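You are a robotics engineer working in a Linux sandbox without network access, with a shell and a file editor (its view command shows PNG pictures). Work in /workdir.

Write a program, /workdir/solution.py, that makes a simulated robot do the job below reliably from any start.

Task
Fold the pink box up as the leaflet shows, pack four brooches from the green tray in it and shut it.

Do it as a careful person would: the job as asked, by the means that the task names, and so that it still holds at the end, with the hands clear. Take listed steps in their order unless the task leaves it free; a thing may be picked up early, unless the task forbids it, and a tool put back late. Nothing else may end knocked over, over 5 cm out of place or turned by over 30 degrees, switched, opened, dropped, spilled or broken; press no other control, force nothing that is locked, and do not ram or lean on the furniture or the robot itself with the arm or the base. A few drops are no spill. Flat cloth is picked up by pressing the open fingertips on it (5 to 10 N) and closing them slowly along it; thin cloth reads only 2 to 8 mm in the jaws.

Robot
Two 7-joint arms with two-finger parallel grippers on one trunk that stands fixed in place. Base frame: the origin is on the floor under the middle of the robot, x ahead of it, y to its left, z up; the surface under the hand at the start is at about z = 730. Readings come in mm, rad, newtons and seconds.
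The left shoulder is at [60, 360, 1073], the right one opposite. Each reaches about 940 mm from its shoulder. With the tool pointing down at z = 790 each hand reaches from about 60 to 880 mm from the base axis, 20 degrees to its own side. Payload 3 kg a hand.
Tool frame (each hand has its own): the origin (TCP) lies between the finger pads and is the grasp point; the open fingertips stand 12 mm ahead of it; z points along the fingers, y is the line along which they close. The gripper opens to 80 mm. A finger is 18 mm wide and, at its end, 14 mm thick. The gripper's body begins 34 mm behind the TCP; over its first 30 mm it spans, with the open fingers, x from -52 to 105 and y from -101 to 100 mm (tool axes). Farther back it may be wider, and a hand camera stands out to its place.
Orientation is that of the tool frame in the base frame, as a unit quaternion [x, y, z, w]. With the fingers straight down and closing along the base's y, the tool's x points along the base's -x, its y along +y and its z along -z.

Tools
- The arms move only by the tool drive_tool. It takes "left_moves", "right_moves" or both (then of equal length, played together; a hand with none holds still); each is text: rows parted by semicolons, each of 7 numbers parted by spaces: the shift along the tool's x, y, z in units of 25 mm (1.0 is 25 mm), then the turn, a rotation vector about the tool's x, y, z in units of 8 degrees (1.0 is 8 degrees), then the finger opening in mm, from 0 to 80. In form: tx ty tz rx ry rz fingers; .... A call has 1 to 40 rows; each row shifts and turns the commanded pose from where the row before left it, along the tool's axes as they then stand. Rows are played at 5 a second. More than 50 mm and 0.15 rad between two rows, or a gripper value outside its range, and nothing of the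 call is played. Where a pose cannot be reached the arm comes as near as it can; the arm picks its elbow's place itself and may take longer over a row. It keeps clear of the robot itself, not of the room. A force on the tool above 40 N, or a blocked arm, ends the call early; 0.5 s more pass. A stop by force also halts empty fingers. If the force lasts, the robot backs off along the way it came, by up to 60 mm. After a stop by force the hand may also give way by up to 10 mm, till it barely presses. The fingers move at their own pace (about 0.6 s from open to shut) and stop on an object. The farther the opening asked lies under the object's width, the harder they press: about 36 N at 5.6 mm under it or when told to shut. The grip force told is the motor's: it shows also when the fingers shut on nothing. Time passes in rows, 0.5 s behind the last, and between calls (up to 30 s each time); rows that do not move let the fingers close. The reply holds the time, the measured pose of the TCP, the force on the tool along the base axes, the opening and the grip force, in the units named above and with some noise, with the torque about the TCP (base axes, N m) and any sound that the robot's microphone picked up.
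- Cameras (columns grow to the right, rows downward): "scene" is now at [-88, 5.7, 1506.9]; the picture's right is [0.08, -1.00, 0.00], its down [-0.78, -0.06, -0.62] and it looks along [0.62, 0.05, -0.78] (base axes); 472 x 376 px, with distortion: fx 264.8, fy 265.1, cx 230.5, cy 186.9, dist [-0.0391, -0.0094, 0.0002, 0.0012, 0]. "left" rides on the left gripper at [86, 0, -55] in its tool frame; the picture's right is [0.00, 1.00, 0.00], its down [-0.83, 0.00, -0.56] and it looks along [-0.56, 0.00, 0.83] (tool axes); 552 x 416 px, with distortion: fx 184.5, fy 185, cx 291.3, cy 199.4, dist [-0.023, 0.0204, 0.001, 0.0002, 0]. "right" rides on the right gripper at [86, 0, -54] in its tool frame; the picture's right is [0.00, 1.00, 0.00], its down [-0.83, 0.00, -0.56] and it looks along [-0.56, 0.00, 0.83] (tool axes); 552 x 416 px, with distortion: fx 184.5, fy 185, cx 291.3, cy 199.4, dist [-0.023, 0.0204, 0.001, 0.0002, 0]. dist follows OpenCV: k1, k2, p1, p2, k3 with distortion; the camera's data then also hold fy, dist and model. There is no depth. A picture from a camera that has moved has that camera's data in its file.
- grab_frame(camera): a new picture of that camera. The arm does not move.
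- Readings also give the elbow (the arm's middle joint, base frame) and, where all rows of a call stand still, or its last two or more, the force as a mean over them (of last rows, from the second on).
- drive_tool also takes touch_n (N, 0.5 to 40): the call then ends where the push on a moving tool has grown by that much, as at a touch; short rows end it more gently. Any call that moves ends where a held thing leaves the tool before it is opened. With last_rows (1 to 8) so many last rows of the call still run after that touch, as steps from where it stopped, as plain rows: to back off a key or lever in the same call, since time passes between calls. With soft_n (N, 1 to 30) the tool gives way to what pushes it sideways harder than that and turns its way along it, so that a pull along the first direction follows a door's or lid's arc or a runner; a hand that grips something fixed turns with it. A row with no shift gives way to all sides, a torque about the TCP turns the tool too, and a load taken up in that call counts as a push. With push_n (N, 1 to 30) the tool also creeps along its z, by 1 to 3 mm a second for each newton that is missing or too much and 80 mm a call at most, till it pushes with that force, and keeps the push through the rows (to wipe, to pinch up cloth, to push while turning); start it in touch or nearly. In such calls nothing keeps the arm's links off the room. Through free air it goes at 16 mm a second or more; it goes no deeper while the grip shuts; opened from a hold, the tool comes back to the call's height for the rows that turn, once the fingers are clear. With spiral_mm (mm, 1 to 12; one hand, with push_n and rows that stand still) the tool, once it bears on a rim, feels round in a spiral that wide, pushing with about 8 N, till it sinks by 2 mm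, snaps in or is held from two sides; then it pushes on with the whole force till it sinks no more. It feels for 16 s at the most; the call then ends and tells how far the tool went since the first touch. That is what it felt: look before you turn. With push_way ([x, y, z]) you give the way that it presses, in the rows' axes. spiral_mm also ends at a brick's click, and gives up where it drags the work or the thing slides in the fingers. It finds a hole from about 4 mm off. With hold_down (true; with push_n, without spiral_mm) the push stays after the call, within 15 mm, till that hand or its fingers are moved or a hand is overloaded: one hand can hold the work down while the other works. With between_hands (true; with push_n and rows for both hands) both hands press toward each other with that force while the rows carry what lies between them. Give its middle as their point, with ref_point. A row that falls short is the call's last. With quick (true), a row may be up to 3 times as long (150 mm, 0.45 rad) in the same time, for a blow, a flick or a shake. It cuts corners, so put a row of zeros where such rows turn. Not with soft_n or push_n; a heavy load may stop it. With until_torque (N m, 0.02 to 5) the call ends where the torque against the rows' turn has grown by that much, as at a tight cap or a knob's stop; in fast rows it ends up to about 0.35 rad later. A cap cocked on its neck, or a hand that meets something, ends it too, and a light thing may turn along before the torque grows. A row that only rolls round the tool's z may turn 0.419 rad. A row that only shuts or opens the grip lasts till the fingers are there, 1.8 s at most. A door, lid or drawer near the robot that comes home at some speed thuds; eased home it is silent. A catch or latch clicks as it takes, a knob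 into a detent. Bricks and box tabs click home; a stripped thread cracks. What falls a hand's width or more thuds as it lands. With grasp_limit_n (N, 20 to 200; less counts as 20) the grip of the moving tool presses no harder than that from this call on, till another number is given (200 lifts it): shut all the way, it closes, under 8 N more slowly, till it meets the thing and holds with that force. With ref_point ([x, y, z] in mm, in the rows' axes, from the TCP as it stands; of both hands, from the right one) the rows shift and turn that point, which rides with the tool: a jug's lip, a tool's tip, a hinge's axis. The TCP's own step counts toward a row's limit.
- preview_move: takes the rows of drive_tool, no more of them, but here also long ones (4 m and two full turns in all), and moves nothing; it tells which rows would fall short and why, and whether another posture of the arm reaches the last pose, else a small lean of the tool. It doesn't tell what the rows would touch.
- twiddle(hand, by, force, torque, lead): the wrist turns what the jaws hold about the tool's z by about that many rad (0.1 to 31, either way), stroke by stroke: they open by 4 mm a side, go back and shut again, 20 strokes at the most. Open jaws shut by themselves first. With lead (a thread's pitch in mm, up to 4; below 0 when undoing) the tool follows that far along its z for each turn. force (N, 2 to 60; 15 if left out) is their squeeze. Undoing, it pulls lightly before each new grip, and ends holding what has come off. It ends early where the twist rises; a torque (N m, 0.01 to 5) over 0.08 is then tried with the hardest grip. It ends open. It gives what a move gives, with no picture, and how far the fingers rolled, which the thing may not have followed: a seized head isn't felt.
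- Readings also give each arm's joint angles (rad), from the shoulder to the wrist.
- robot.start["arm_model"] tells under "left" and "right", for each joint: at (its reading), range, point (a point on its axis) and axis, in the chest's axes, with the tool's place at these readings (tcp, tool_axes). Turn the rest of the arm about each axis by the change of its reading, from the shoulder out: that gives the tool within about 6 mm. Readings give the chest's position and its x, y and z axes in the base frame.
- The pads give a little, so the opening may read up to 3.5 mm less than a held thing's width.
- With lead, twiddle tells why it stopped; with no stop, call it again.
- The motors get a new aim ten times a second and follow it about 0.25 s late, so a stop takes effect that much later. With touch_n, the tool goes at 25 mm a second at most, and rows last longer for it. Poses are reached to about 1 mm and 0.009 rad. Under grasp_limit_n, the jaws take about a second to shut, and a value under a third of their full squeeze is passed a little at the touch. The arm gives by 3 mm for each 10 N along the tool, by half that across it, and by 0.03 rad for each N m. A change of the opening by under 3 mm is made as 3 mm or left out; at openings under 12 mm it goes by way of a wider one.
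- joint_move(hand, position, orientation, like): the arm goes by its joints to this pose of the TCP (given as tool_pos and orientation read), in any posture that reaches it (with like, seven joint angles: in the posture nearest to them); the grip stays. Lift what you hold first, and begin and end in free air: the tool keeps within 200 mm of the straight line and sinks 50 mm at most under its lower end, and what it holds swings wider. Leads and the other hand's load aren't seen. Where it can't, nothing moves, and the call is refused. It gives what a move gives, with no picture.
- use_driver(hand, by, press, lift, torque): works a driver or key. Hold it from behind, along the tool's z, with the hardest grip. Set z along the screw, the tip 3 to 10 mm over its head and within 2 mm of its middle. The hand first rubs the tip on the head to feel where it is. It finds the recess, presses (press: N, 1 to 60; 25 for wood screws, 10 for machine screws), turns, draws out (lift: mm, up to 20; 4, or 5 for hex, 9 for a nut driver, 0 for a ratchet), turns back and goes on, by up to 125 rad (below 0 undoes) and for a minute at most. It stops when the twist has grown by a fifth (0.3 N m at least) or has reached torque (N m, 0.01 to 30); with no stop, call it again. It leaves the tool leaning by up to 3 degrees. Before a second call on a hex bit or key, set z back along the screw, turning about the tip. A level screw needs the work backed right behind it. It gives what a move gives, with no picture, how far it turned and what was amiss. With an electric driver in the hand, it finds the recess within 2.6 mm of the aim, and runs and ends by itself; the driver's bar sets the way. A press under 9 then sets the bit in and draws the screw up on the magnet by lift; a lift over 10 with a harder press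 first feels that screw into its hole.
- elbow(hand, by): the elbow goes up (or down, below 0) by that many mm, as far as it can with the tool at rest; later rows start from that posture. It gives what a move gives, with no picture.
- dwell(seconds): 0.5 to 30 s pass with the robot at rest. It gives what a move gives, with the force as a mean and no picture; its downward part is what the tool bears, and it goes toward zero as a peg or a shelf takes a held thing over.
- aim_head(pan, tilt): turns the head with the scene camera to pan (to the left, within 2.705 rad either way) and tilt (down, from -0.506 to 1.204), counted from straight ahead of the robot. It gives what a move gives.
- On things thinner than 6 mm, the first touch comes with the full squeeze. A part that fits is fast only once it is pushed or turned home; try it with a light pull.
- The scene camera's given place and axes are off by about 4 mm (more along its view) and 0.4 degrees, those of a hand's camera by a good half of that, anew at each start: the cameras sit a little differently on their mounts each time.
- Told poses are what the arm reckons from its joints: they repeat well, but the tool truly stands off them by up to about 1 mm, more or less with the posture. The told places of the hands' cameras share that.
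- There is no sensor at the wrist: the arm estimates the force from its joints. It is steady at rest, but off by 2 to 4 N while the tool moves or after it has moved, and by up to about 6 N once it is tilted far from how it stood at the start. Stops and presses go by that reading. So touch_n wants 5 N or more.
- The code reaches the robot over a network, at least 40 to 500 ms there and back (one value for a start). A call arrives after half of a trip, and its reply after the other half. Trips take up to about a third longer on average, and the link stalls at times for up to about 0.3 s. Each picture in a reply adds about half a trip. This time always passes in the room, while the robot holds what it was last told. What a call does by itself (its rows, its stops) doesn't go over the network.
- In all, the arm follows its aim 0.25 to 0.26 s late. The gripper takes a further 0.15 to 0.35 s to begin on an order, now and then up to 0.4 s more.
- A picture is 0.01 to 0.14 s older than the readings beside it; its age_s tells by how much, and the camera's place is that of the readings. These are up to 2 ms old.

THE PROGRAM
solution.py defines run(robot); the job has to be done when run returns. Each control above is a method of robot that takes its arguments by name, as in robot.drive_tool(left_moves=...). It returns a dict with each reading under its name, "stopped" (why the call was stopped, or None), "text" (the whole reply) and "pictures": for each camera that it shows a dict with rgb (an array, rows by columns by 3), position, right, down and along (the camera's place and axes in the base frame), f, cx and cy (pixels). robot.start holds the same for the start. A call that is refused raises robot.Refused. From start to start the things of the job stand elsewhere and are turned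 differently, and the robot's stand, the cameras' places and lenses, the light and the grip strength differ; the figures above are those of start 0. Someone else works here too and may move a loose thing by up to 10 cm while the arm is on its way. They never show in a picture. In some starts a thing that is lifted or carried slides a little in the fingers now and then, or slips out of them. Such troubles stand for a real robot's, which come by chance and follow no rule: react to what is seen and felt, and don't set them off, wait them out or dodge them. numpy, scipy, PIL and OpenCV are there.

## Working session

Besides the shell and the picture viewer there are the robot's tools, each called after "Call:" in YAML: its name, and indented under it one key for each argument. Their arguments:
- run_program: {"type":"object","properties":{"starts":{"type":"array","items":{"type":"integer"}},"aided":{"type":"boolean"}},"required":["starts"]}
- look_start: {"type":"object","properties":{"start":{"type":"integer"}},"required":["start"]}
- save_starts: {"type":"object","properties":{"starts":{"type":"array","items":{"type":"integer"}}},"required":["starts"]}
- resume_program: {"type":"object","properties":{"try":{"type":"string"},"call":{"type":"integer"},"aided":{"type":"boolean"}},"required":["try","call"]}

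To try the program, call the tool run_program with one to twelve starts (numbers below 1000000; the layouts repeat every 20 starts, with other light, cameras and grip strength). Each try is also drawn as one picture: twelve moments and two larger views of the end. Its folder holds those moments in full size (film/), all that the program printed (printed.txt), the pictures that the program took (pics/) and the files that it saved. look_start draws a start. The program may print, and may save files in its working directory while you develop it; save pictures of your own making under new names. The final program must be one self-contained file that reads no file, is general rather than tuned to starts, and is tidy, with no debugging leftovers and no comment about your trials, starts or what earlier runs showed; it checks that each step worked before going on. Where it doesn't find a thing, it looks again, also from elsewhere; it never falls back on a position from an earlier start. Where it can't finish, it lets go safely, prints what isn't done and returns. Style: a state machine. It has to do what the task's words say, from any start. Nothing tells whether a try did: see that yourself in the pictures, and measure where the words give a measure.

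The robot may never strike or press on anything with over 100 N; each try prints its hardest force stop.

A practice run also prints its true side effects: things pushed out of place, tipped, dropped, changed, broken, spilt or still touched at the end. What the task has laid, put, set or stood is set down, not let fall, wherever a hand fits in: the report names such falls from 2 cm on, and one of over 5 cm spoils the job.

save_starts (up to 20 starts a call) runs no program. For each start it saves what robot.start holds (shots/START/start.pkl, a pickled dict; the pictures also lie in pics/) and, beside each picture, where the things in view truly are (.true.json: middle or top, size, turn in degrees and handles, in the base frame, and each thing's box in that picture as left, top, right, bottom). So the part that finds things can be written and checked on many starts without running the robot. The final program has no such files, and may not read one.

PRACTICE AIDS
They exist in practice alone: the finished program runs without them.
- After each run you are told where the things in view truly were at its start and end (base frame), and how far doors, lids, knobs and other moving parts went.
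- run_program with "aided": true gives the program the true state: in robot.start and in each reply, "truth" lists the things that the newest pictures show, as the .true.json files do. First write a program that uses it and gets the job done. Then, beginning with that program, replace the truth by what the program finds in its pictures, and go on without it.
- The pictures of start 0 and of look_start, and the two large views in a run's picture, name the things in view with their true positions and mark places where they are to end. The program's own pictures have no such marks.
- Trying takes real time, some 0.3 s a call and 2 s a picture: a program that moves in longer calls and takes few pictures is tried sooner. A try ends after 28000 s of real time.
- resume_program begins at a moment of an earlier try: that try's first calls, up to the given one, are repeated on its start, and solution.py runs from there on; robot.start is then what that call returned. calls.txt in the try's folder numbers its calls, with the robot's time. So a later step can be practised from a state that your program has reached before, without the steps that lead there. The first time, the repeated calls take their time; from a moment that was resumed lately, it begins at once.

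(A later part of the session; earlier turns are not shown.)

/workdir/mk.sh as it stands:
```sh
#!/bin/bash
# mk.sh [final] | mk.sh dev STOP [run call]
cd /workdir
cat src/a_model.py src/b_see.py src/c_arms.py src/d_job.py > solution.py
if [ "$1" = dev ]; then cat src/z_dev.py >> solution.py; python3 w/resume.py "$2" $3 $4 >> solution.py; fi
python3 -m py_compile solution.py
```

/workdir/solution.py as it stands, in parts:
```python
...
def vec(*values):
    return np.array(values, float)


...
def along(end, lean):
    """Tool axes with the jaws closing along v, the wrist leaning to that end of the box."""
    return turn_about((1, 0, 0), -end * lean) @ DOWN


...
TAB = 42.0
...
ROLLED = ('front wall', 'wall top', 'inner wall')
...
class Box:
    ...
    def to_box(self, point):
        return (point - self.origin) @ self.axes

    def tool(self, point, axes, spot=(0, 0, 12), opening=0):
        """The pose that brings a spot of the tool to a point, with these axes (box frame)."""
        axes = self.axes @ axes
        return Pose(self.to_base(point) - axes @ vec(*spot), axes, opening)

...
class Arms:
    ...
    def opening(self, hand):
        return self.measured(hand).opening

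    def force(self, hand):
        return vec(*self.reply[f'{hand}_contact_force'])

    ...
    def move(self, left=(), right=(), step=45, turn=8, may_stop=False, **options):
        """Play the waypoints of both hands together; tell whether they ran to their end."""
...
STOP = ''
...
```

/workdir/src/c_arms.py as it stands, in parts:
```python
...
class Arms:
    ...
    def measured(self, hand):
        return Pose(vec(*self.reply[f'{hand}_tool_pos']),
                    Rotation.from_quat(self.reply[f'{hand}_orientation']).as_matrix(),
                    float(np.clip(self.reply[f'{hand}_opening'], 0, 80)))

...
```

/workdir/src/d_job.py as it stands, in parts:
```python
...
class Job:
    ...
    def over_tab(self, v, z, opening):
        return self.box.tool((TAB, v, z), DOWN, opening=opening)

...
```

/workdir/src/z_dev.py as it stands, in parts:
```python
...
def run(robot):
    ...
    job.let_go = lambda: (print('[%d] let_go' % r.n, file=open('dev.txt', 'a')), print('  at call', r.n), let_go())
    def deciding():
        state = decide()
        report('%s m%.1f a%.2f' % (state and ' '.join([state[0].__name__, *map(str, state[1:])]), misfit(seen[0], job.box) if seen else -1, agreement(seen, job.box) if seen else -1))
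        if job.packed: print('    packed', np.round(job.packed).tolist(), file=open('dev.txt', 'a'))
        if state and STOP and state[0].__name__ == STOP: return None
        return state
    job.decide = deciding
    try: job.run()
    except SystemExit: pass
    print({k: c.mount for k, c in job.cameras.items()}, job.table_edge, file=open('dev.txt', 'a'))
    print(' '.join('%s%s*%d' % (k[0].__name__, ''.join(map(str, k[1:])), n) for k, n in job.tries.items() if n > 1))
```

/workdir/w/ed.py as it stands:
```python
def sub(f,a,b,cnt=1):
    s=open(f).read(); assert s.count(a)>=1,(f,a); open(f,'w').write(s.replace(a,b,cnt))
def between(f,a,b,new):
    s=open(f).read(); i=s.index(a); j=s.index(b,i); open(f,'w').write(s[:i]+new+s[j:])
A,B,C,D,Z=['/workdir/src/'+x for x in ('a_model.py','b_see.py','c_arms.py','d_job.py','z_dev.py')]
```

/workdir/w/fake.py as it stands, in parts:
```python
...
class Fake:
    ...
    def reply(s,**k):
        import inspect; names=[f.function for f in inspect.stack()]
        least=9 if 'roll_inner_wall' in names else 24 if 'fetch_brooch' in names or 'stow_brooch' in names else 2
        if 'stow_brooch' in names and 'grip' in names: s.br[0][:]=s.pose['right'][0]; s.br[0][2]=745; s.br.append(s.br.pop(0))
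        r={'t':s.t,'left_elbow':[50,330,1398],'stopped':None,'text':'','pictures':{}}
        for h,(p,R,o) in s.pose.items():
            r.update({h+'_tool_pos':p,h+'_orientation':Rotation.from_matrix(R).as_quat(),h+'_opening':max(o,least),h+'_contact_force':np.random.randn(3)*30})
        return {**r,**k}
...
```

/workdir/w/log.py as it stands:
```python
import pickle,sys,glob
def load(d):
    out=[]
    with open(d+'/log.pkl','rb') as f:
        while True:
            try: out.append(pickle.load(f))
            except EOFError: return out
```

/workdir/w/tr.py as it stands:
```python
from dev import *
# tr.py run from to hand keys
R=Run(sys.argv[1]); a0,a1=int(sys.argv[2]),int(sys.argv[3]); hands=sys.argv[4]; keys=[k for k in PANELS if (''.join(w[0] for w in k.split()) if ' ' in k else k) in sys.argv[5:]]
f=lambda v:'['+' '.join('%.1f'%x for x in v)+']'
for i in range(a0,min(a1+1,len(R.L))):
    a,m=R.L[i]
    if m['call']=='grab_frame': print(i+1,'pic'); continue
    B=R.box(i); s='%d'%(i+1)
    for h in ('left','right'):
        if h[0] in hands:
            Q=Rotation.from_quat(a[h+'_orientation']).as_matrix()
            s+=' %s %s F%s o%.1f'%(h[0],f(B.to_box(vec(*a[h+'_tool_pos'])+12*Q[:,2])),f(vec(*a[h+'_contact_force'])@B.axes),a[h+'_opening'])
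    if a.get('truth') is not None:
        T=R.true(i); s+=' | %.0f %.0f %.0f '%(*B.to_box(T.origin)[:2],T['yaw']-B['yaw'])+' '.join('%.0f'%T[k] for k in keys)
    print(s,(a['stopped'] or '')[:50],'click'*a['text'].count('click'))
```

```bash
cd /workdir/w; python3 tr.py 061_start1 148 204 r fw wt iw | grep -v pic | sed -n '1,32p;44,60p' | cut -c1-130; python3 tr.py 061_start2 150 165 r fw wt iw| cut -c1-130; python3 tr.py 061_start13 147 166 r fw wt iw| cut -c1-130
```

```text
149 r [42.4 -54.1 33.1] F[0.7 -0.3 3.9] o37.0 | 1 3 -0 90 64 61 0  
150 r [42.7 -58.2 16.1] F[0.3 0.4 3.7] o30.5 | 0 0 -0 88 88 63 0  
151 r [42.0 -67.0 15.9] F[0.8 2.8 4.8] o9.0 | 0 1 -0 90 72 108 0  
152 r [42.3 -67.7 14.1] F[1.3 0.5 1.1] o12.9 | -1 -1 -0 90 70 105 0  
153 r [42.7 -67.4 9.8] F[0.3 -2.6 5.4] o13.2 | 0 -2 -0 90 70 105 0  
154 r [43.0 -67.5 8.6] F[1.9 -1.6 7.3] o13.2 | 0 -1 -0 90 70 105 0  
155 r [43.0 -67.5 8.6] F[0.2 -3.5 10.0] o13.2 | 0 -1 -0 90 70 105 0  
156 r [43.5 -66.9 8.5] F[0.4 -2.3 11.1] o9.0 | 0 1 -0 90 69 111 0  
157 r [43.4 -67.3 8.6] F[1.6 -0.9 0.2] o12.0 | 0 -1 -0 90 70 106 0  
158 r [43.7 -66.9 8.3] F[1.7 -4.0 12.1] o12.0 | 0 0 -0 90 70 106 0  
159 r [43.5 -66.8 8.2] F[1.0 -2.7 9.9] o9.0 | 0 1 -0 90 73 107 0  
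160 r [43.7 -66.4 8.6] F[0.2 -0.7 2.1] o12.3 | 0 0 -0 90 70 106 0  
161 r [43.8 -66.2 8.3] F[-2.1 -6.0 27.1] o12.3 | 0 0 -0 90 70 106 0  
162 r [43.8 -66.7 8.2] F[-0.4 -6.6 27.2] o11.2 | 0 0 -0 90 70 107 0  
163 r [43.7 -66.2 8.7] F[0.8 -1.4 0.1] o12.0 | 0 0 1 90 70 107 0  
164 r [44.4 -65.4 8.5] F[2.0 -1.6 3.0] o12.0 | 0 1 1 90 70 106 0 stopped in row 5 (right hand): the force on the to 
165 r [44.3 -65.3 8.6] F[0.3 -1.7 5.4] o9.0 | 0 3 1 90 70 110 0  
166 r [44.3 -65.3 8.6] F[-0.1 -2.9 6.6] o10.4 | 0 2 1 90 69 109 0  
167 r [44.1 -65.3 8.3] F[2.3 -1.7 18.4] o12.3 | 0 2 1 90 70 107 0  
168 r [41.2 -67.4 73.2] F[0.9 -1.0 -1.0] o39.5 | -2 0 -0 90 70 107 0  
169 r [-20.7 -199.7 159.5] F[0.6 0.6 -0.7] o0.0 | -2 0 -0 90 70 107 0  
170 r [-20.5 -199.7 159.4] F[0.7 -0.4 0.4] o0.0 | -2 0 -0 90 70 107 0  
173 r [-18.6 -200.8 159.4] F[0.1 -0.5 -0.6] o0.0 | -0 -1 -0 90 70 107 0  
174 r [41.8 -65.7 74.7] F[0.7 -0.3 0.1] o0.0 | -0 -1 -0 90 70 107 0  
176 r [42.0 -66.3 58.4] F[-0.0 0.1 0.1] o0.0 | -0 -1 -0 90 70 107 0  
177 r [42.6 -65.1 54.4] F[-3.6 -7.8 23.4] o0.0 | 1 0 1 91 70 107 0  
178 r [42.7 -64.9 54.4] F[-5.7 -11.1 31.5] o0.0 | 1 0 1 91 70 107 0  
179 r [42.2 -66.4 109.3] F[1.7 -0.6 -1.0] o0.0 | 1 0 -0 52 44 63 0  
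180 r [-20.1 -200.6 159.1] F[1.6 0.1 0.2] o0.0 | 1 0 -0 52 44 63 0  
181 r [-19.7 -200.7 159.0] F[1.8 -0.0 0.1] o0.0 | 1 0 -0 52 44 63 0  
184 r [42.2 -87.3 92.7] F[0.7 -0.2 -1.2] o61.9 | 1 0 -0 52 44 63 0  
186 r [41.8 -86.6 52.8] F[1.4 -0.6 0.1] o61.9 | 1 0 -0 52 44 63 0  
198 r [42.4 -66.7 8.7] F[-0.7 -0.9 1.0] o12.9 | -1 0 -0 90 70 109 0  
199 r [42.7 -65.8 8.3] F[-2.3 -3.6 13.1] o12.9 | -1 1 -0 90 70 108 0  
200 r [43.0 -65.8 8.1] F[0.3 -2.7 12.1] o9.0 | -0 1 -0 90 72 108 0  
201 r [43.0 -65.8 8.2] F[0.7 -1.0 0.8] o12.9 | -1 1 1 90 73 106 0  
202 r [43.1 -64.9 6.9] F[0.6 -0.7 20.2] o12.9 | -0 2 1 90 82 97 0  clickclick
203 r [41.8 -69.0 68.6] F[0.6 -0.4 -0.8] o40.0 | -1 0 -0 90 83 96 0  
204 r [41.5 -67.3 187.5] F[1.2 -0.6 0.1] o40.0 | -1 0 -0 90 83 96 0  
205 r [-19.8 -198.9 159.5] F[0.9 0.5 0.1] o0.0 | -1 0 -0 90 83 96 0  
151 r [42.2 -57.7 16.6] F[-0.4 1.2 1.9] o31.2 | 1 1 -1 88 80 70 0  
152 r [42.4 -67.6 15.8] F[-0.1 0.8 1.7] o9.1 | -0 1 0 90 73 107 0  
153 r [42.2 -67.0 15.3] F[-0.6 -0.4 3.1] o11.0 | -0 0 0 90 69 108 0  
154 r [43.0 -67.7 9.3] F[-0.4 -0.3 5.7] o11.4 | -0 0 0 90 70 108 0  
155 r [42.9 -67.5 7.9] F[1.4 -0.3 7.7] o11.4 | -0 0 0 90 70 108 0  
156 r [42.9 -67.5 7.9] F[0.6 -1.1 10.7] o11.0 | -0 0 0 90 70 108 0  
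157 r [42.9 -67.6 7.8] F[0.7 -0.5 9.8] o9.1 | -0 1 0 90 72 108 0  
158 r [42.4 -68.0 8.0] F[0.4 0.7 0.4] o11.0 | -0 0 0 90 70 108 0  
159 r [43.3 -66.2 8.0] F[-1.9 -3.2 12.2] o11.0 | 1 1 0 90 70 108 0  
160 r [43.5 -66.3 7.6] F[2.6 0.5 7.9] o8.7 | 1 2 0 90 73 107 0  
161 r [43.4 -66.3 7.7] F[0.3 0.6 0.2] o12.9 | 1 2 0 90 73 106 0  
162 r [43.9 -65.3 6.5] F[0.5 0.0 21.2] o12.9 | 1 2 0 90 81 98 0  clickclick
163 r [41.2 -67.8 68.2] F[-0.5 0.1 1.4] o39.9 | -1 1 -1 90 82 97 0  
164 r [40.4 -67.9 189.1] F[0.6 1.5 -1.6] o39.9 | -1 1 -1 90 82 97 0  
165 r [-20.9 -200.2 160.2] F[-0.6 -1.2 -0.3] o0.0 | -1 1 -1 90 82 97 0  
166 r [-20.0 -200.6 160.3] F[-0.4 -2.0 0.3] o0.0 | -1 1 -1 90 82 97 0  
148 r [42.6 -56.4 50.5] F[-2.2 -6.1 8.6] o39.0 | 1 3 -1 92 61 19 0  
149 r [43.0 -55.6 48.9] F[-1.1 -4.1 5.2] o39.4 | 1 3 -1 92 65 18 0  
150 r [44.1 -53.9 47.6] F[-5.9 -10.6 23.6] o38.6 | 2 6 0 92 57 38 0  
151 r [45.2 -51.3 48.0] F[-3.4 -1.0 1.4] o35.9 | 3 7 0 91 56 46 0 stopped in row 5 (right hand): the force on the to 
152 r [42.4 -58.7 16.3] F[-2.6 -0.0 4.6] o31.2 | 3 1 -1 88 88 62 0  
153 r [42.3 -68.3 16.6] F[-4.3 -0.1 7.4] o9.0 | 2 1 0 90 73 108 0  
154 r [42.3 -68.8 13.8] F[-1.5 -1.6 0.0] o12.1 | 2 -0 -1 90 72 106 0  
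155 r [42.1 -68.6 8.0] F[-0.9 -0.6 2.4] o12.1 | 2 -0 -1 90 73 106 0  
156 r [42.0 -68.2 7.3] F[-2.5 -1.9 4.4] o12.1 | 2 -0 -1 90 78 101 0  
157 r [42.0 -68.2 7.1] F[-4.0 -2.3 7.3] o12.1 | 2 -0 -1 90 80 99 0  clickclick
158 r [41.3 -68.1 73.8] F[-1.6 0.1 -1.6] o40.2 | 2 -0 -1 90 80 99 0  
159 r [-21.3 -200.6 159.6] F[0.2 0.6 -1.2] o0.0 | 2 -0 -1 90 80 99 0  
160 r [-20.9 -200.9 159.4] F[0.1 -2.5 -1.7] o0.0 | 2 -0 -1 90 80 99 0  
161 pic
162 pic
163 r [-25.2 -200.4 159.3] F[0.0 -1.6 -1.4] o0.0 | -1 -0 -1 90 80 99 0  
164 r [-0.4 -68.3 80.8] F[-1.6 -1.6 0.4] o30.0 | -1 -0 -1 90 80 99 0  
165 pic
166 r [0.3 -68.1 22.0] F[-2.4 -2.5 -0.7] o30.0 | -1 -0 -1 90 80 99 0  
167 r [0.2 -68.3 21.7] F[-2.7 -2.2 -0.9] o9.4 | -1 -0 -0 90 80 100 0  
```

```bash
cd /workdir/w; cat resume.py; cat > ../src/y_script.py <<'EOF'


def script(job, r):
    arms = job.arms
    def say(tag):
        T = r.truth; x = T['pink box']; p = job.box.to_box(vec(*x['centre']))
        print(tag, 'F', arms.force('right') @ job.box.axes, 'o', arms.opening('right'), 'box', p[:2], [round(T[k]['now']) for k in ROLLED], arms.clicks, arms.reply['stopped'])
    arms.clicks = 0
    def palm(z, tilt):
        return job.box.tool((TAB, -67.5, z), along(1, tilt), (0, 0, -34), 12.5)
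    arms.move(right=[palm(61, 0)] * 3); say('open')
    arms.move(right=[palm(49, 0)], step=2); say('load')
    for tilt in (2, 4, 6, 8):
        arms.move(right=[palm(49, tilt)], turn=0.7); say('tilt %d' % tilt)
    for z in (47, 45):
        arms.move(right=[palm(z, 8)], step=1); say('press %d' % z)
    arms.move(right=[palm(45, 0)], turn=2); say('back')
    arms.move(right=[palm(43, 0)], turn=2); say('press')
    arms.move(right=[palm(56, 0)], step=4); say('up')
EOF
python3 - <<'EOF'
from ed import *
sub(Z,"    try: job.run()\n","    try: script(job, r) if STOP == 'script' else job.run()\n")
EOF
cd ..; sed -i 's|cat src/z_dev.py >> solution.py|cat src/y_script.py src/z_dev.py >> solution.py|' mk.sh; ./mk.sh dev script 061_start1 150
```

```text
import sys,glob; sys.path.insert(0,'/workdir/w')
from log import load
print('STOP = %r'%sys.argv[1])
if len(sys.argv)<3: print('RESUME = None')
else:
    L=load(glob.glob('/workdir/runs/%s*'%sys.argv[2])[0]); m=L[int(sys.argv[3])][1]
    import numpy as np
    if m.get('tray') is None or not len(m['tray']):
        c=[x['centre'] for a,_ in L for x in a.get('truth') or [] if x['name']=='green tray'][0]; m['tray']=np.array([(c[0]+a,c[1]+b) for a in range(-80,81,10) for b in range(-80,81,10)],float)
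    print('RESUME = %r'%{'tray':m['tray'][::7].tolist(),'cameras':{k:(list(map(float,m['wood'][k])),list(map(float,m['mounts'][k]))) for k in m['wood']},'box':{k:float(v) for k,v in m['box'].items()},'touched':m['touched'],'edge':m.get('edge',0)})
```

Call:
resume_program:
  try: "061_start1"
  call: 151
  aided: true

```text
start 1: the program crashed; ended at 302 s after 11 calls; force stops 0; side effects: brooch box front is still touched; brooch box inner is still touched; brooch box roll is still touched; picture: runs/062_start1/film.png
truly, at the start (base frame, mm): pink box middle [528.0, 312.0, 731.0], turned -12.0 degrees; brooch middle [597.0, -114.0, 746.0], turned -174.0 degrees; pink box inside top [528.0, 313.0, 733.0], turned -12.0 degrees; brooch middle [664.0, -31.0, 746.0], turned -54.0 degrees; brooch middle [589.0, -40.0, 746.0], turned -94.0 degrees; brooch middle [672.0, -106.0, 746.0], turned -134.0 degrees; pink box right side middle [632.0, 290.0, 731.0], turned to -0.0 degrees (shut 90.0, open 0.0); pink box right back ear middle [651.0, 384.0, 731.0], turned to 0.0 degrees (shut 90.0, open 0.0); pink box right front ear middle [613.0, 195.0, 731.0], turned to -0.0 degrees (shut 90.0, open 0.0); box leaflet middle [823.0, 365.0, 863.0], turned -89.0 degrees; pink box front wall middle [509.0, 217.0, 731.0], turned to -0.0 degrees (shut 90.0, open 0.0); pink box back wall middle [547.0, 406.0, 731.0], turned to -0.0 degrees (shut 90.0, open 0.0); green tray middle [631.0, -73.0, 735.0], turned 6.0 degrees; pink box wall top middle [503.0, 190.0, 731.0], turned to -0.0 degrees (shut 90.0, open 0.0); pink box inner wall middle [498.0, 163.0, 731.0], turned to 0.0 degrees (shut 90.0, open 0.0); pink box left side middle [424.0, 333.0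, 731.0], turned to -0.0 degrees (shut 90.0, open 0.0)
truly, at the end (base frame, mm): pink box middle [461.0, 254.0, 731.0], turned -3.0 degrees; brooch middle [597.0, -114.0, 746.0], turned -174.0 degrees; pink box inside top [461.0, 256.0, 733.0], turned -3.0 degrees; brooch middle [664.0, -31.0, 746.0], turned -54.0 degrees; brooch middle [589.0, -40.0, 746.0], turned -94.0 degrees; brooch middle [672.0, -106.0, 746.0], turned -134.0 degrees; pink box right front ear middle [511.0, 183.0, 757.0], turned to 89.7 degrees (shut 90.0, open 0.0); pink box front wall middle [457.0, 182.0, 756.0], turned to 89.6 degrees (shut 90.0, open 0.0); pink box inner wall middle [458.0, 190.0, 759.0], turned to 106.4 degrees (shut 90.0, open 0.0); pink box wall top middle [458.0, 185.0, 782.0], turned to 69.9 degrees (shut 90.0, open 0.0); pink box right side middle [543.0, 250.0, 756.0], turned to 88.3 degrees (shut 90.0, open 0.0); pink box left front ear middle [405.0, 188.0, 757.0], turned to 89.7 degrees (shut 90.0, open 0.0); pink box right lid wing middle [566.0, 439.0, 732.0], turned to 0.3 degrees (shut 90.0, open 0.0); pink box right back ear middle [519.0, 319.0, 757.0], turned to 90.5 degrees (shut 90.0, open 0.0); pink box left side middle [379.0, 258.0, 756.0], turned to 88.3 degrees (shut 90.0, open 0.0); pink box lid middle [470.0, 441.0, 731.0], turned to 0.0 degrees (shut 90.0, open 0.0)
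truly, parts that move: pink box right side turns from 90 (shut) to 0 (open) degrees: -0 at the start, -0 to 149.4 on the way, 88.3 at the end; pink box right back ear turns from 90 (shut) to 0 (open) degrees: 0 at the start, -36.5 to 172 on the way, 90.5 at the end; pink box right front ear turns from 90 (shut) to 0 (open) degrees: -0 at the start, -36.6 to 159.1 on the way, 89.7 at the end; pink box front wall turns from 90 (shut) to 0 (open) degrees: -0 at the start, -0 to 91.2 on the way, 89.6 at the end; pink box back wall turns from 90 (shut) to 0 (open) degrees: -0 at the start, -0.2 to 0.4 on the way, 0 at the end; pink box wall top turns from 90 (shut) to 0 (open) degrees: -0 at the start, -0.1 to 87.7 on the way, 69.9 at the end; pink box inner wall turns from 90 (shut) to 0 (open) degrees: 0 at the start, 0 to 108.4 on the way, 106.4 at the end; pink box left side turns from 90 (shut) to 0 (open) degrees: -0 at the start, -0 to 153 on the way, 88.3 at the end
open F [ 1.2 -0.1  0.3] o 13.4 box [-0.6 -2.8] [89, 71, 104] 0 None
load F [-0.5 -2.5 13.2] o 13.2 box [-0.6 -1.8] [90, 70, 105] 0 None
tilt 2 F [ 0.5 -1.8 13. ] o 13.2 box [-0.6 -1.8] [90, 69, 107] 0 None
tilt 4 F [-0.9 -0.  12.6] o 13.4 box [-0.6 -1.8] [90, 69, 107] 0 None
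tilt 6 F [ 1.   4.2 11.2] o 14.0 box [-0.6 -2.8] [90, 69, 107] 0 None
tilt 8 F [ 0.1  2.6 11.3] o 14.0 box [-0.5 -3.8] [90, 69, 108] 0 None
press 47 F [-1.   1.4 15.3] o 14.0 box [-0.5 -3.8] [90, 69, 108] 0 None
press 45 F [-2.2 -0.5 19.6] o 14.0 box [-0.5 -3.8] [90, 69, 108] 0 None
back F [-2.  -5.9 19.7] o 13.7 box [ 1.3 -0.7] [90, 70, 106] 0 None
press F [-1.8 -6.9 23.5] o 14.0 box [ 1.3 -0.7] [90, 71, 106] 0 None
Traceback (most recent call last):
  File "solution.py", line 1352, in run
    try: script(job, r) if STOP == 'script' else job.run()
         ~~~~~~^^^^^^^^
  File "solution.py", line 1291, in script
    arms.move(right=[palm(56, 0)], step=4); say('up')
    ~~~~~~~~~^^^^^^^^^^^^^^^^^^^^^^^^^^^^^
  File "solution.py", line 519, in move
    raise Setback(self.reply['stopped'] or f'the {short[0]} hand fell short')
<run_path>.Setback: stopped in row 3 (right hand): the held thing left the tool; the commanded pose is now the measured one
```

```bash
cd /workdir; cat > src/y_script.py <<'EOF'


def script(job, r):
    arms = job.arms
    def say(tag):
        T = r.truth; x = T['pink box']; p = job.box.to_box(vec(*x['centre']))
        print(tag, 'F', arms.force('right') @ job.box.axes, 'o', arms.opening('right'), 'g', arms.reply['right_grip_force'], 'z %.1f' % (job.box.to_box(arms.measured('right').position)[2] - 12), [T[k]['now'] for k in ROLLED], arms.clicks, (arms.reply['stopped'] or '')[30:60])
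    arms.clicks = 0
    def go(z, o, n=1, **k):
        try: arms.move(right=[job.over_tab(-67.5, z, o)] * n, step=2, **k)
        except Setback as e: print(e)
        say('z%s o%s' % (z, o))
    go(15, 13, 3); go(7, 13); go(7, 0, 3, grasp_limit_n=20)
    for z in (5, 3, 1, -1, -2):
        go(z, 0)
    go(-2.5, 12.5, 3)
    go(-3, 12.5)
    go(-3, 20, 3)
    go(12, 20)
EOF
./mk.sh dev script 061_start1 150
```

```text
(no output)
```

Call:
resume_program:
  try: "061_start1"
  call: 151
  aided: true

```text
start 1: the program ran to its end; ended at 303 s after 12 calls; force stops 0; side effects: brooch box roll is still touched; picture: runs/063_start1/film.png
truly, at the start (base frame, mm): pink box middle [528.0, 312.0, 731.0], turned -12.0 degrees; brooch middle [597.0, -114.0, 746.0], turned -174.0 degrees; pink box inside top [528.0, 313.0, 733.0], turned -12.0 degrees; brooch middle [664.0, -31.0, 746.0], turned -54.0 degrees; brooch middle [589.0, -40.0, 746.0], turned -94.0 degrees; brooch middle [672.0, -106.0, 746.0], turned -134.0 degrees; pink box right side middle [632.0, 290.0, 731.0], turned to -0.0 degrees (shut 90.0, open 0.0); pink box right back ear middle [651.0, 384.0, 731.0], turned to 0.0 degrees (shut 90.0, open 0.0); pink box right front ear middle [613.0, 195.0, 731.0], turned to -0.0 degrees (shut 90.0, open 0.0); box leaflet middle [823.0, 365.0, 863.0], turned -89.0 degrees; pink box front wall middle [509.0, 217.0, 731.0], turned to -0.0 degrees (shut 90.0, open 0.0); pink box back wall middle [547.0, 406.0, 731.0], turned to -0.0 degrees (shut 90.0, open 0.0); green tray middle [631.0, -73.0, 735.0], turned 6.0 degrees; pink box wall top middle [503.0, 190.0, 731.0], turned to -0.0 degrees (shut 90.0, open 0.0); pink box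 inner wall middle [498.0, 163.0, 731.0], turned to 0.0 degrees (shut 90.0, open 0.0); pink box left side middle [424.0, 333.0, 731.0], turned to -0.0 degrees (shut 90.0, open 0.0)
truly, at the end (base frame, mm): pink box middle [461.0, 256.0, 734.0], turned -3.0 degrees; brooch middle [597.0, -114.0, 746.0], turned -174.0 degrees; pink box inside top [461.0, 258.0, 735.0], turned -3.0 degrees; brooch middle [664.0, -31.0, 746.0], turned -54.0 degrees; brooch middle [589.0, -40.0, 746.0], turned -94.0 degrees; brooch middle [672.0, -106.0, 746.0], turned -134.0 degrees; pink box right front ear middle [511.0, 185.0, 756.0], turned to 89.6 degrees (shut 90.0, open 0.0); pink box front wall middle [458.0, 183.0, 756.0], turned to 89.4 degrees (shut 90.0, open 0.0); pink box inner wall middle [458.0, 191.0, 757.0], turned to 92.2 degrees (shut 90.0, open 0.0); pink box wall top middle [458.0, 186.0, 781.0], turned to 86.9 degrees (shut 90.0, open 0.0); pink box right side middle [543.0, 252.0, 758.0], turned to 89.1 degrees (shut 90.0, open 0.0); pink box right lid wing middle [565.0, 442.0, 737.0], turned to 0.3 degrees (shut 90.0, open 0.0); pink box right back ear middle [518.0, 321.0, 761.0], turned to 90.6 degrees (shut 90.0, open 0.0); pink box left side middle [379.0, 259.0, 758.0], turned to 89.1 degrees (shut 90.0, open 0.0); pink box lid middle [469.0, 443.0, 737.0], turned to -0.1 degrees (shut 90.0, open 0.0); pink box back wall middle [465.0, 352.0, 736.0], turned to -1.0 degrees (shut 90.0, open 0.0)
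truly, parts that move: pink box right side turns from 90 (shut) to 0 (open) degrees: -0 at the start, -0 to 89.1 on the way, 89.1 at the end; pink box right back ear turns from 90 (shut) to 0 (open) degrees: 0 at the start, 0 to 90.7 on the way, 90.6 at the end; pink box right front ear turns from 90 (shut) to 0 (open) degrees: -0 at the start, -0 to 90 on the way, 89.6 at the end; pink box front wall turns from 90 (shut) to 0 (open) degrees: -0 at the start, -0 to 90.5 on the way, 89.4 at the end; pink box back wall turns from 90 (shut) to 0 (open) degrees: -0 at the start, -1 to -0 on the way, -1 at the end; pink box wall top turns from 90 (shut) to 0 (open) degrees: -0 at the start, -0 to 87 on the way, 86.9 at the end; pink box inner wall turns from 90 (shut) to 0 (open) degrees: 0 at the start, 0 to 108.7 on the way, 92.2 at the end; pink box left side turns from 90 (shut) to 0 (open) degrees: -0 at the start, -0 to 89.1 on the way, 89.1 at the end
z15 o13 F [ 1.3 -0.4 -0.2] o 12.9 g 0.0 z 12.9 [89.8, 69.7, 108.7] 0 
z7 o13 F [ 1.  -2.5  6.1] o 12.9 g 0.1 z 8.3 [89.8, 69.7, 108.6] 0 
z7 o0 F [ 1.8 -3.   5.4] o 9.0 g 24.4 z 8.1 [89.9, 72.9, 107.3] 0 
z5 o0 F [ 0.8 -4.4  9.2] o 9.0 g 24.3 z 8.1 [89.9, 72.9, 107.3] 0 
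z3 o0 F [-0.2 -5.9 13. ] o 9.0 g 24.3 z 8.0 [90.0, 72.9, 107.3] 0 
z1 o0 F [-1.3 -5.6 16.2] o 9.0 g 24.1 z 8.0 [90.0, 72.9, 107.3] 0 
z-1 o0 F [-2.3 -7.8 20.3] o 9.0 g 24.3 z 8.0 [90.0, 73.0, 107.2] 0 
z-2 o0 F [-2.7 -7.8 21.9] o 9.0 g 24.6 z 8.2 [90.3, 73.3, 106.9] 0 
z-2.5 o12.5 F [ 0.2 -1.5 19.2] o 12.0 g 0.3 z 6.5 [90.5, 87.0, 92.1] 2 
z-3 o12.5 F [ 0.3 -1.4 19.2] o 12.0 g 0.1 z 6.5 [90.5, 87.0, 92.1] 2 
the right hand fell short
z-3 o20 F [ 1.1 -1.7  2.5] o 20.2 g 0.0 z 6.8 [89.4, 86.9, 92.2] 2 
z12 o20 F [ 4.3  2.2 10.8] o 20.2 g 0.1 z 6.6 [89.4, 86.9, 92.2] 2
```

```bash
cd /workdir && wc -l src/*.py && cat mk.sh && cat src/z_dev.py && cat src/y_script.py
```

```text
  143 src/a_model.py
  292 src/b_see.py
  103 src/c_arms.py
  734 src/d_job.py
   19 src/y_script.py
   64 src/z_dev.py
 1355 total
#!/bin/bash
# mk.sh [final] | mk.sh dev STOP [run call]
cd /workdir
cat src/a_model.py src/b_see.py src/c_arms.py src/d_job.py > solution.py
if [ "$1" = dev ]; then cat src/y_script.py src/z_dev.py >> solution.py; python3 w/resume.py "$2" $3 $4 >> solution.py; fi
python3 -m py_compile solution.py


# ---- development wrapper
import pickle
np.set_printoptions(precision=1, suppress=True, linewidth=220)
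TRUE = {'far side': 'right side', 'near side': 'left side', 'far front ear': 'right front ear', 'far back ear': 'right back ear',
        'near front ear': 'left front ear', 'near back ear': 'left back ear', 'far wing': 'right lid wing', 'near wing': 'left lid wing',
        'flap': 'lid flap'}
short = lambda k: ''.join(w[0] for w in k.split()) if ' ' in k else k


class Logged:
    def __init__(s, r): s.r, s.start, s.Refused, s.n, s.truth, s.job = r, r.start, r.Refused, 0, {}, None; s.note(r.start)
    def note(s, reply):
        for x in reply.get('truth') or []: s.truth[x['name'].replace('pink box ', '')] = x
        s.t = reply.get('t', getattr(s, 't', 0))
    def __getattr__(s, name):
        def call(**kw):
            reply = getattr(s.r, name)(**kw); s.n += 1; s.note(reply)
            with open('log.pkl', 'ab') as f:
                pickle.dump(({k: v for k, v in reply.items() if k != 'pictures'},
                             {'call': name, 'n': s.n, 'aim': {h: tuple(p) for h, p in s.job.arms.aim.items()}, 'box': s.job.box and s.job.box.state,
                              'touched': list(s.job.touched), 'edge': s.job.table_edge, 'tray': s.job.tray, 'packed': s.job.packed, 'mounts': {k: c.mount for k, c in s.job.cameras.items()},
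                              'wood': {k: c.wood for k, c in s.job.cameras.items()}}), f)
            return reply
        return call


def run(robot):
    r = Logged(robot)
    if RESUME: robot.start['pictures'] = {}
    job = r.job = Job(r)
    if RESUME:
        for k, (wood, mount) in RESUME['cameras'].items():
            c = job.cameras[k] = Camera.__new__(Camera); c.name, c.wood, c.mount = k, vec(*wood), vec(*mount)
        job.box = Box(RESUME['box']); job.calibrated = True; job.touched = RESUME['touched']; job.packed = []; job.arms.clicks = 2 * job.locked()
        job.table_edge = RESUME['edge']; job.tray = np.array(RESUME['tray'])
        first = [job.survey]
        job.survey = lambda: (setattr(job, 'survey', first[0]), (job.assess,))[1]
    def report(tag):
        b, T = job.box, r.truth; x = T.get('pink box'); s = '[%d t%.0f] %s' % (r.n, r.t, tag)
        if x: s += ' true %.0f %.0f y%.0f err %.1f %.1f %.1f |' % (*x['centre'][:2], x['yaw'], b['x'] - x['centre'][0], b['y'] - x['centre'][1], b['yaw'] - x['yaw'])
        else: s += ' at %.0f %.0f y%.1f |' % (b['x'], b['y'], b['yaw'])
        for k in PANELS:
            t = T.get(TRUE.get(k, k), {}).get('now', 0)
            if abs(t) > 1 or abs(b[k]) > 1: s += ' %s %.0f/%.0f' % (short(k), b[k], t)
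        print(s, file=open('dev.txt', 'a'))
    seen = []; overview = job.overview
    def overviewing():
        seen[:] = overview(); return list(seen)
    job.overview = overviewing
    decide = job.decide; let_go = job.let_go
    job.let_go = lambda: (print('[%d] let_go' % r.n, file=open('dev.txt', 'a')), print('  at call', r.n), let_go())
    def deciding():
        state = decide()
        report('%s m%.1f a%.2f' % (state and ' '.join([state[0].__name__, *map(str, state[1:])]), misfit(seen[0], job.box) if seen else -1, agreement(seen, job.box) if seen else -1))
        if job.packed: print('    packed', np.round(job.packed).tolist(), file=open('dev.txt', 'a'))
        if state and STOP and state[0].__name__ == STOP: return None
        return state
    job.decide = deciding
    try: script(job, r) if STOP == 'script' else job.run()
    except SystemExit: pass
    print({k: c.mount for k, c in job.cameras.items()}, job.table_edge, file=open('dev.txt', 'a'))
    print(' '.join('%s%s*%d' % (k[0].__name__, ''.join(map(str, k[1:])), n) for k, n in job.tries.items() if n > 1))


def script(job, r):
    arms = job.arms
    def say(tag):
        T = r.truth; x = T['pink box']; p = job.box.to_box(vec(*x['centre']))
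        print(tag, 'F', arms.force('right') @ job.box.axes, 'o', arms.opening('right'), 'g', arms.reply['right_grip_force'], 'z %.1f' % (job.box.to_box(arms.measured('right').position)[2] - 12), [T[k]['now'] for k in ROLLED], arms.clicks, (arms.reply['stopped'] or '')[30:60])
    arms.clicks = 0
    def go(z, o, n=1, **k):
        try: arms.move(right=[job.over_tab(-67.5, z, o)] * n, step=2, **k)
        except Setback as e: print(e)
        say('z%s o%s' % (z, o))
    go(15, 13, 3); go(7, 13); go(7, 0, 3, grasp_limit_n=20)
    for z in (5, 3, 1, -1, -2):
        go(z, 0)
    go(-2.5, 12.5, 3)
    go(-3, 12.5)
    go(-3, 20, 3)
    go(12, 20)
```

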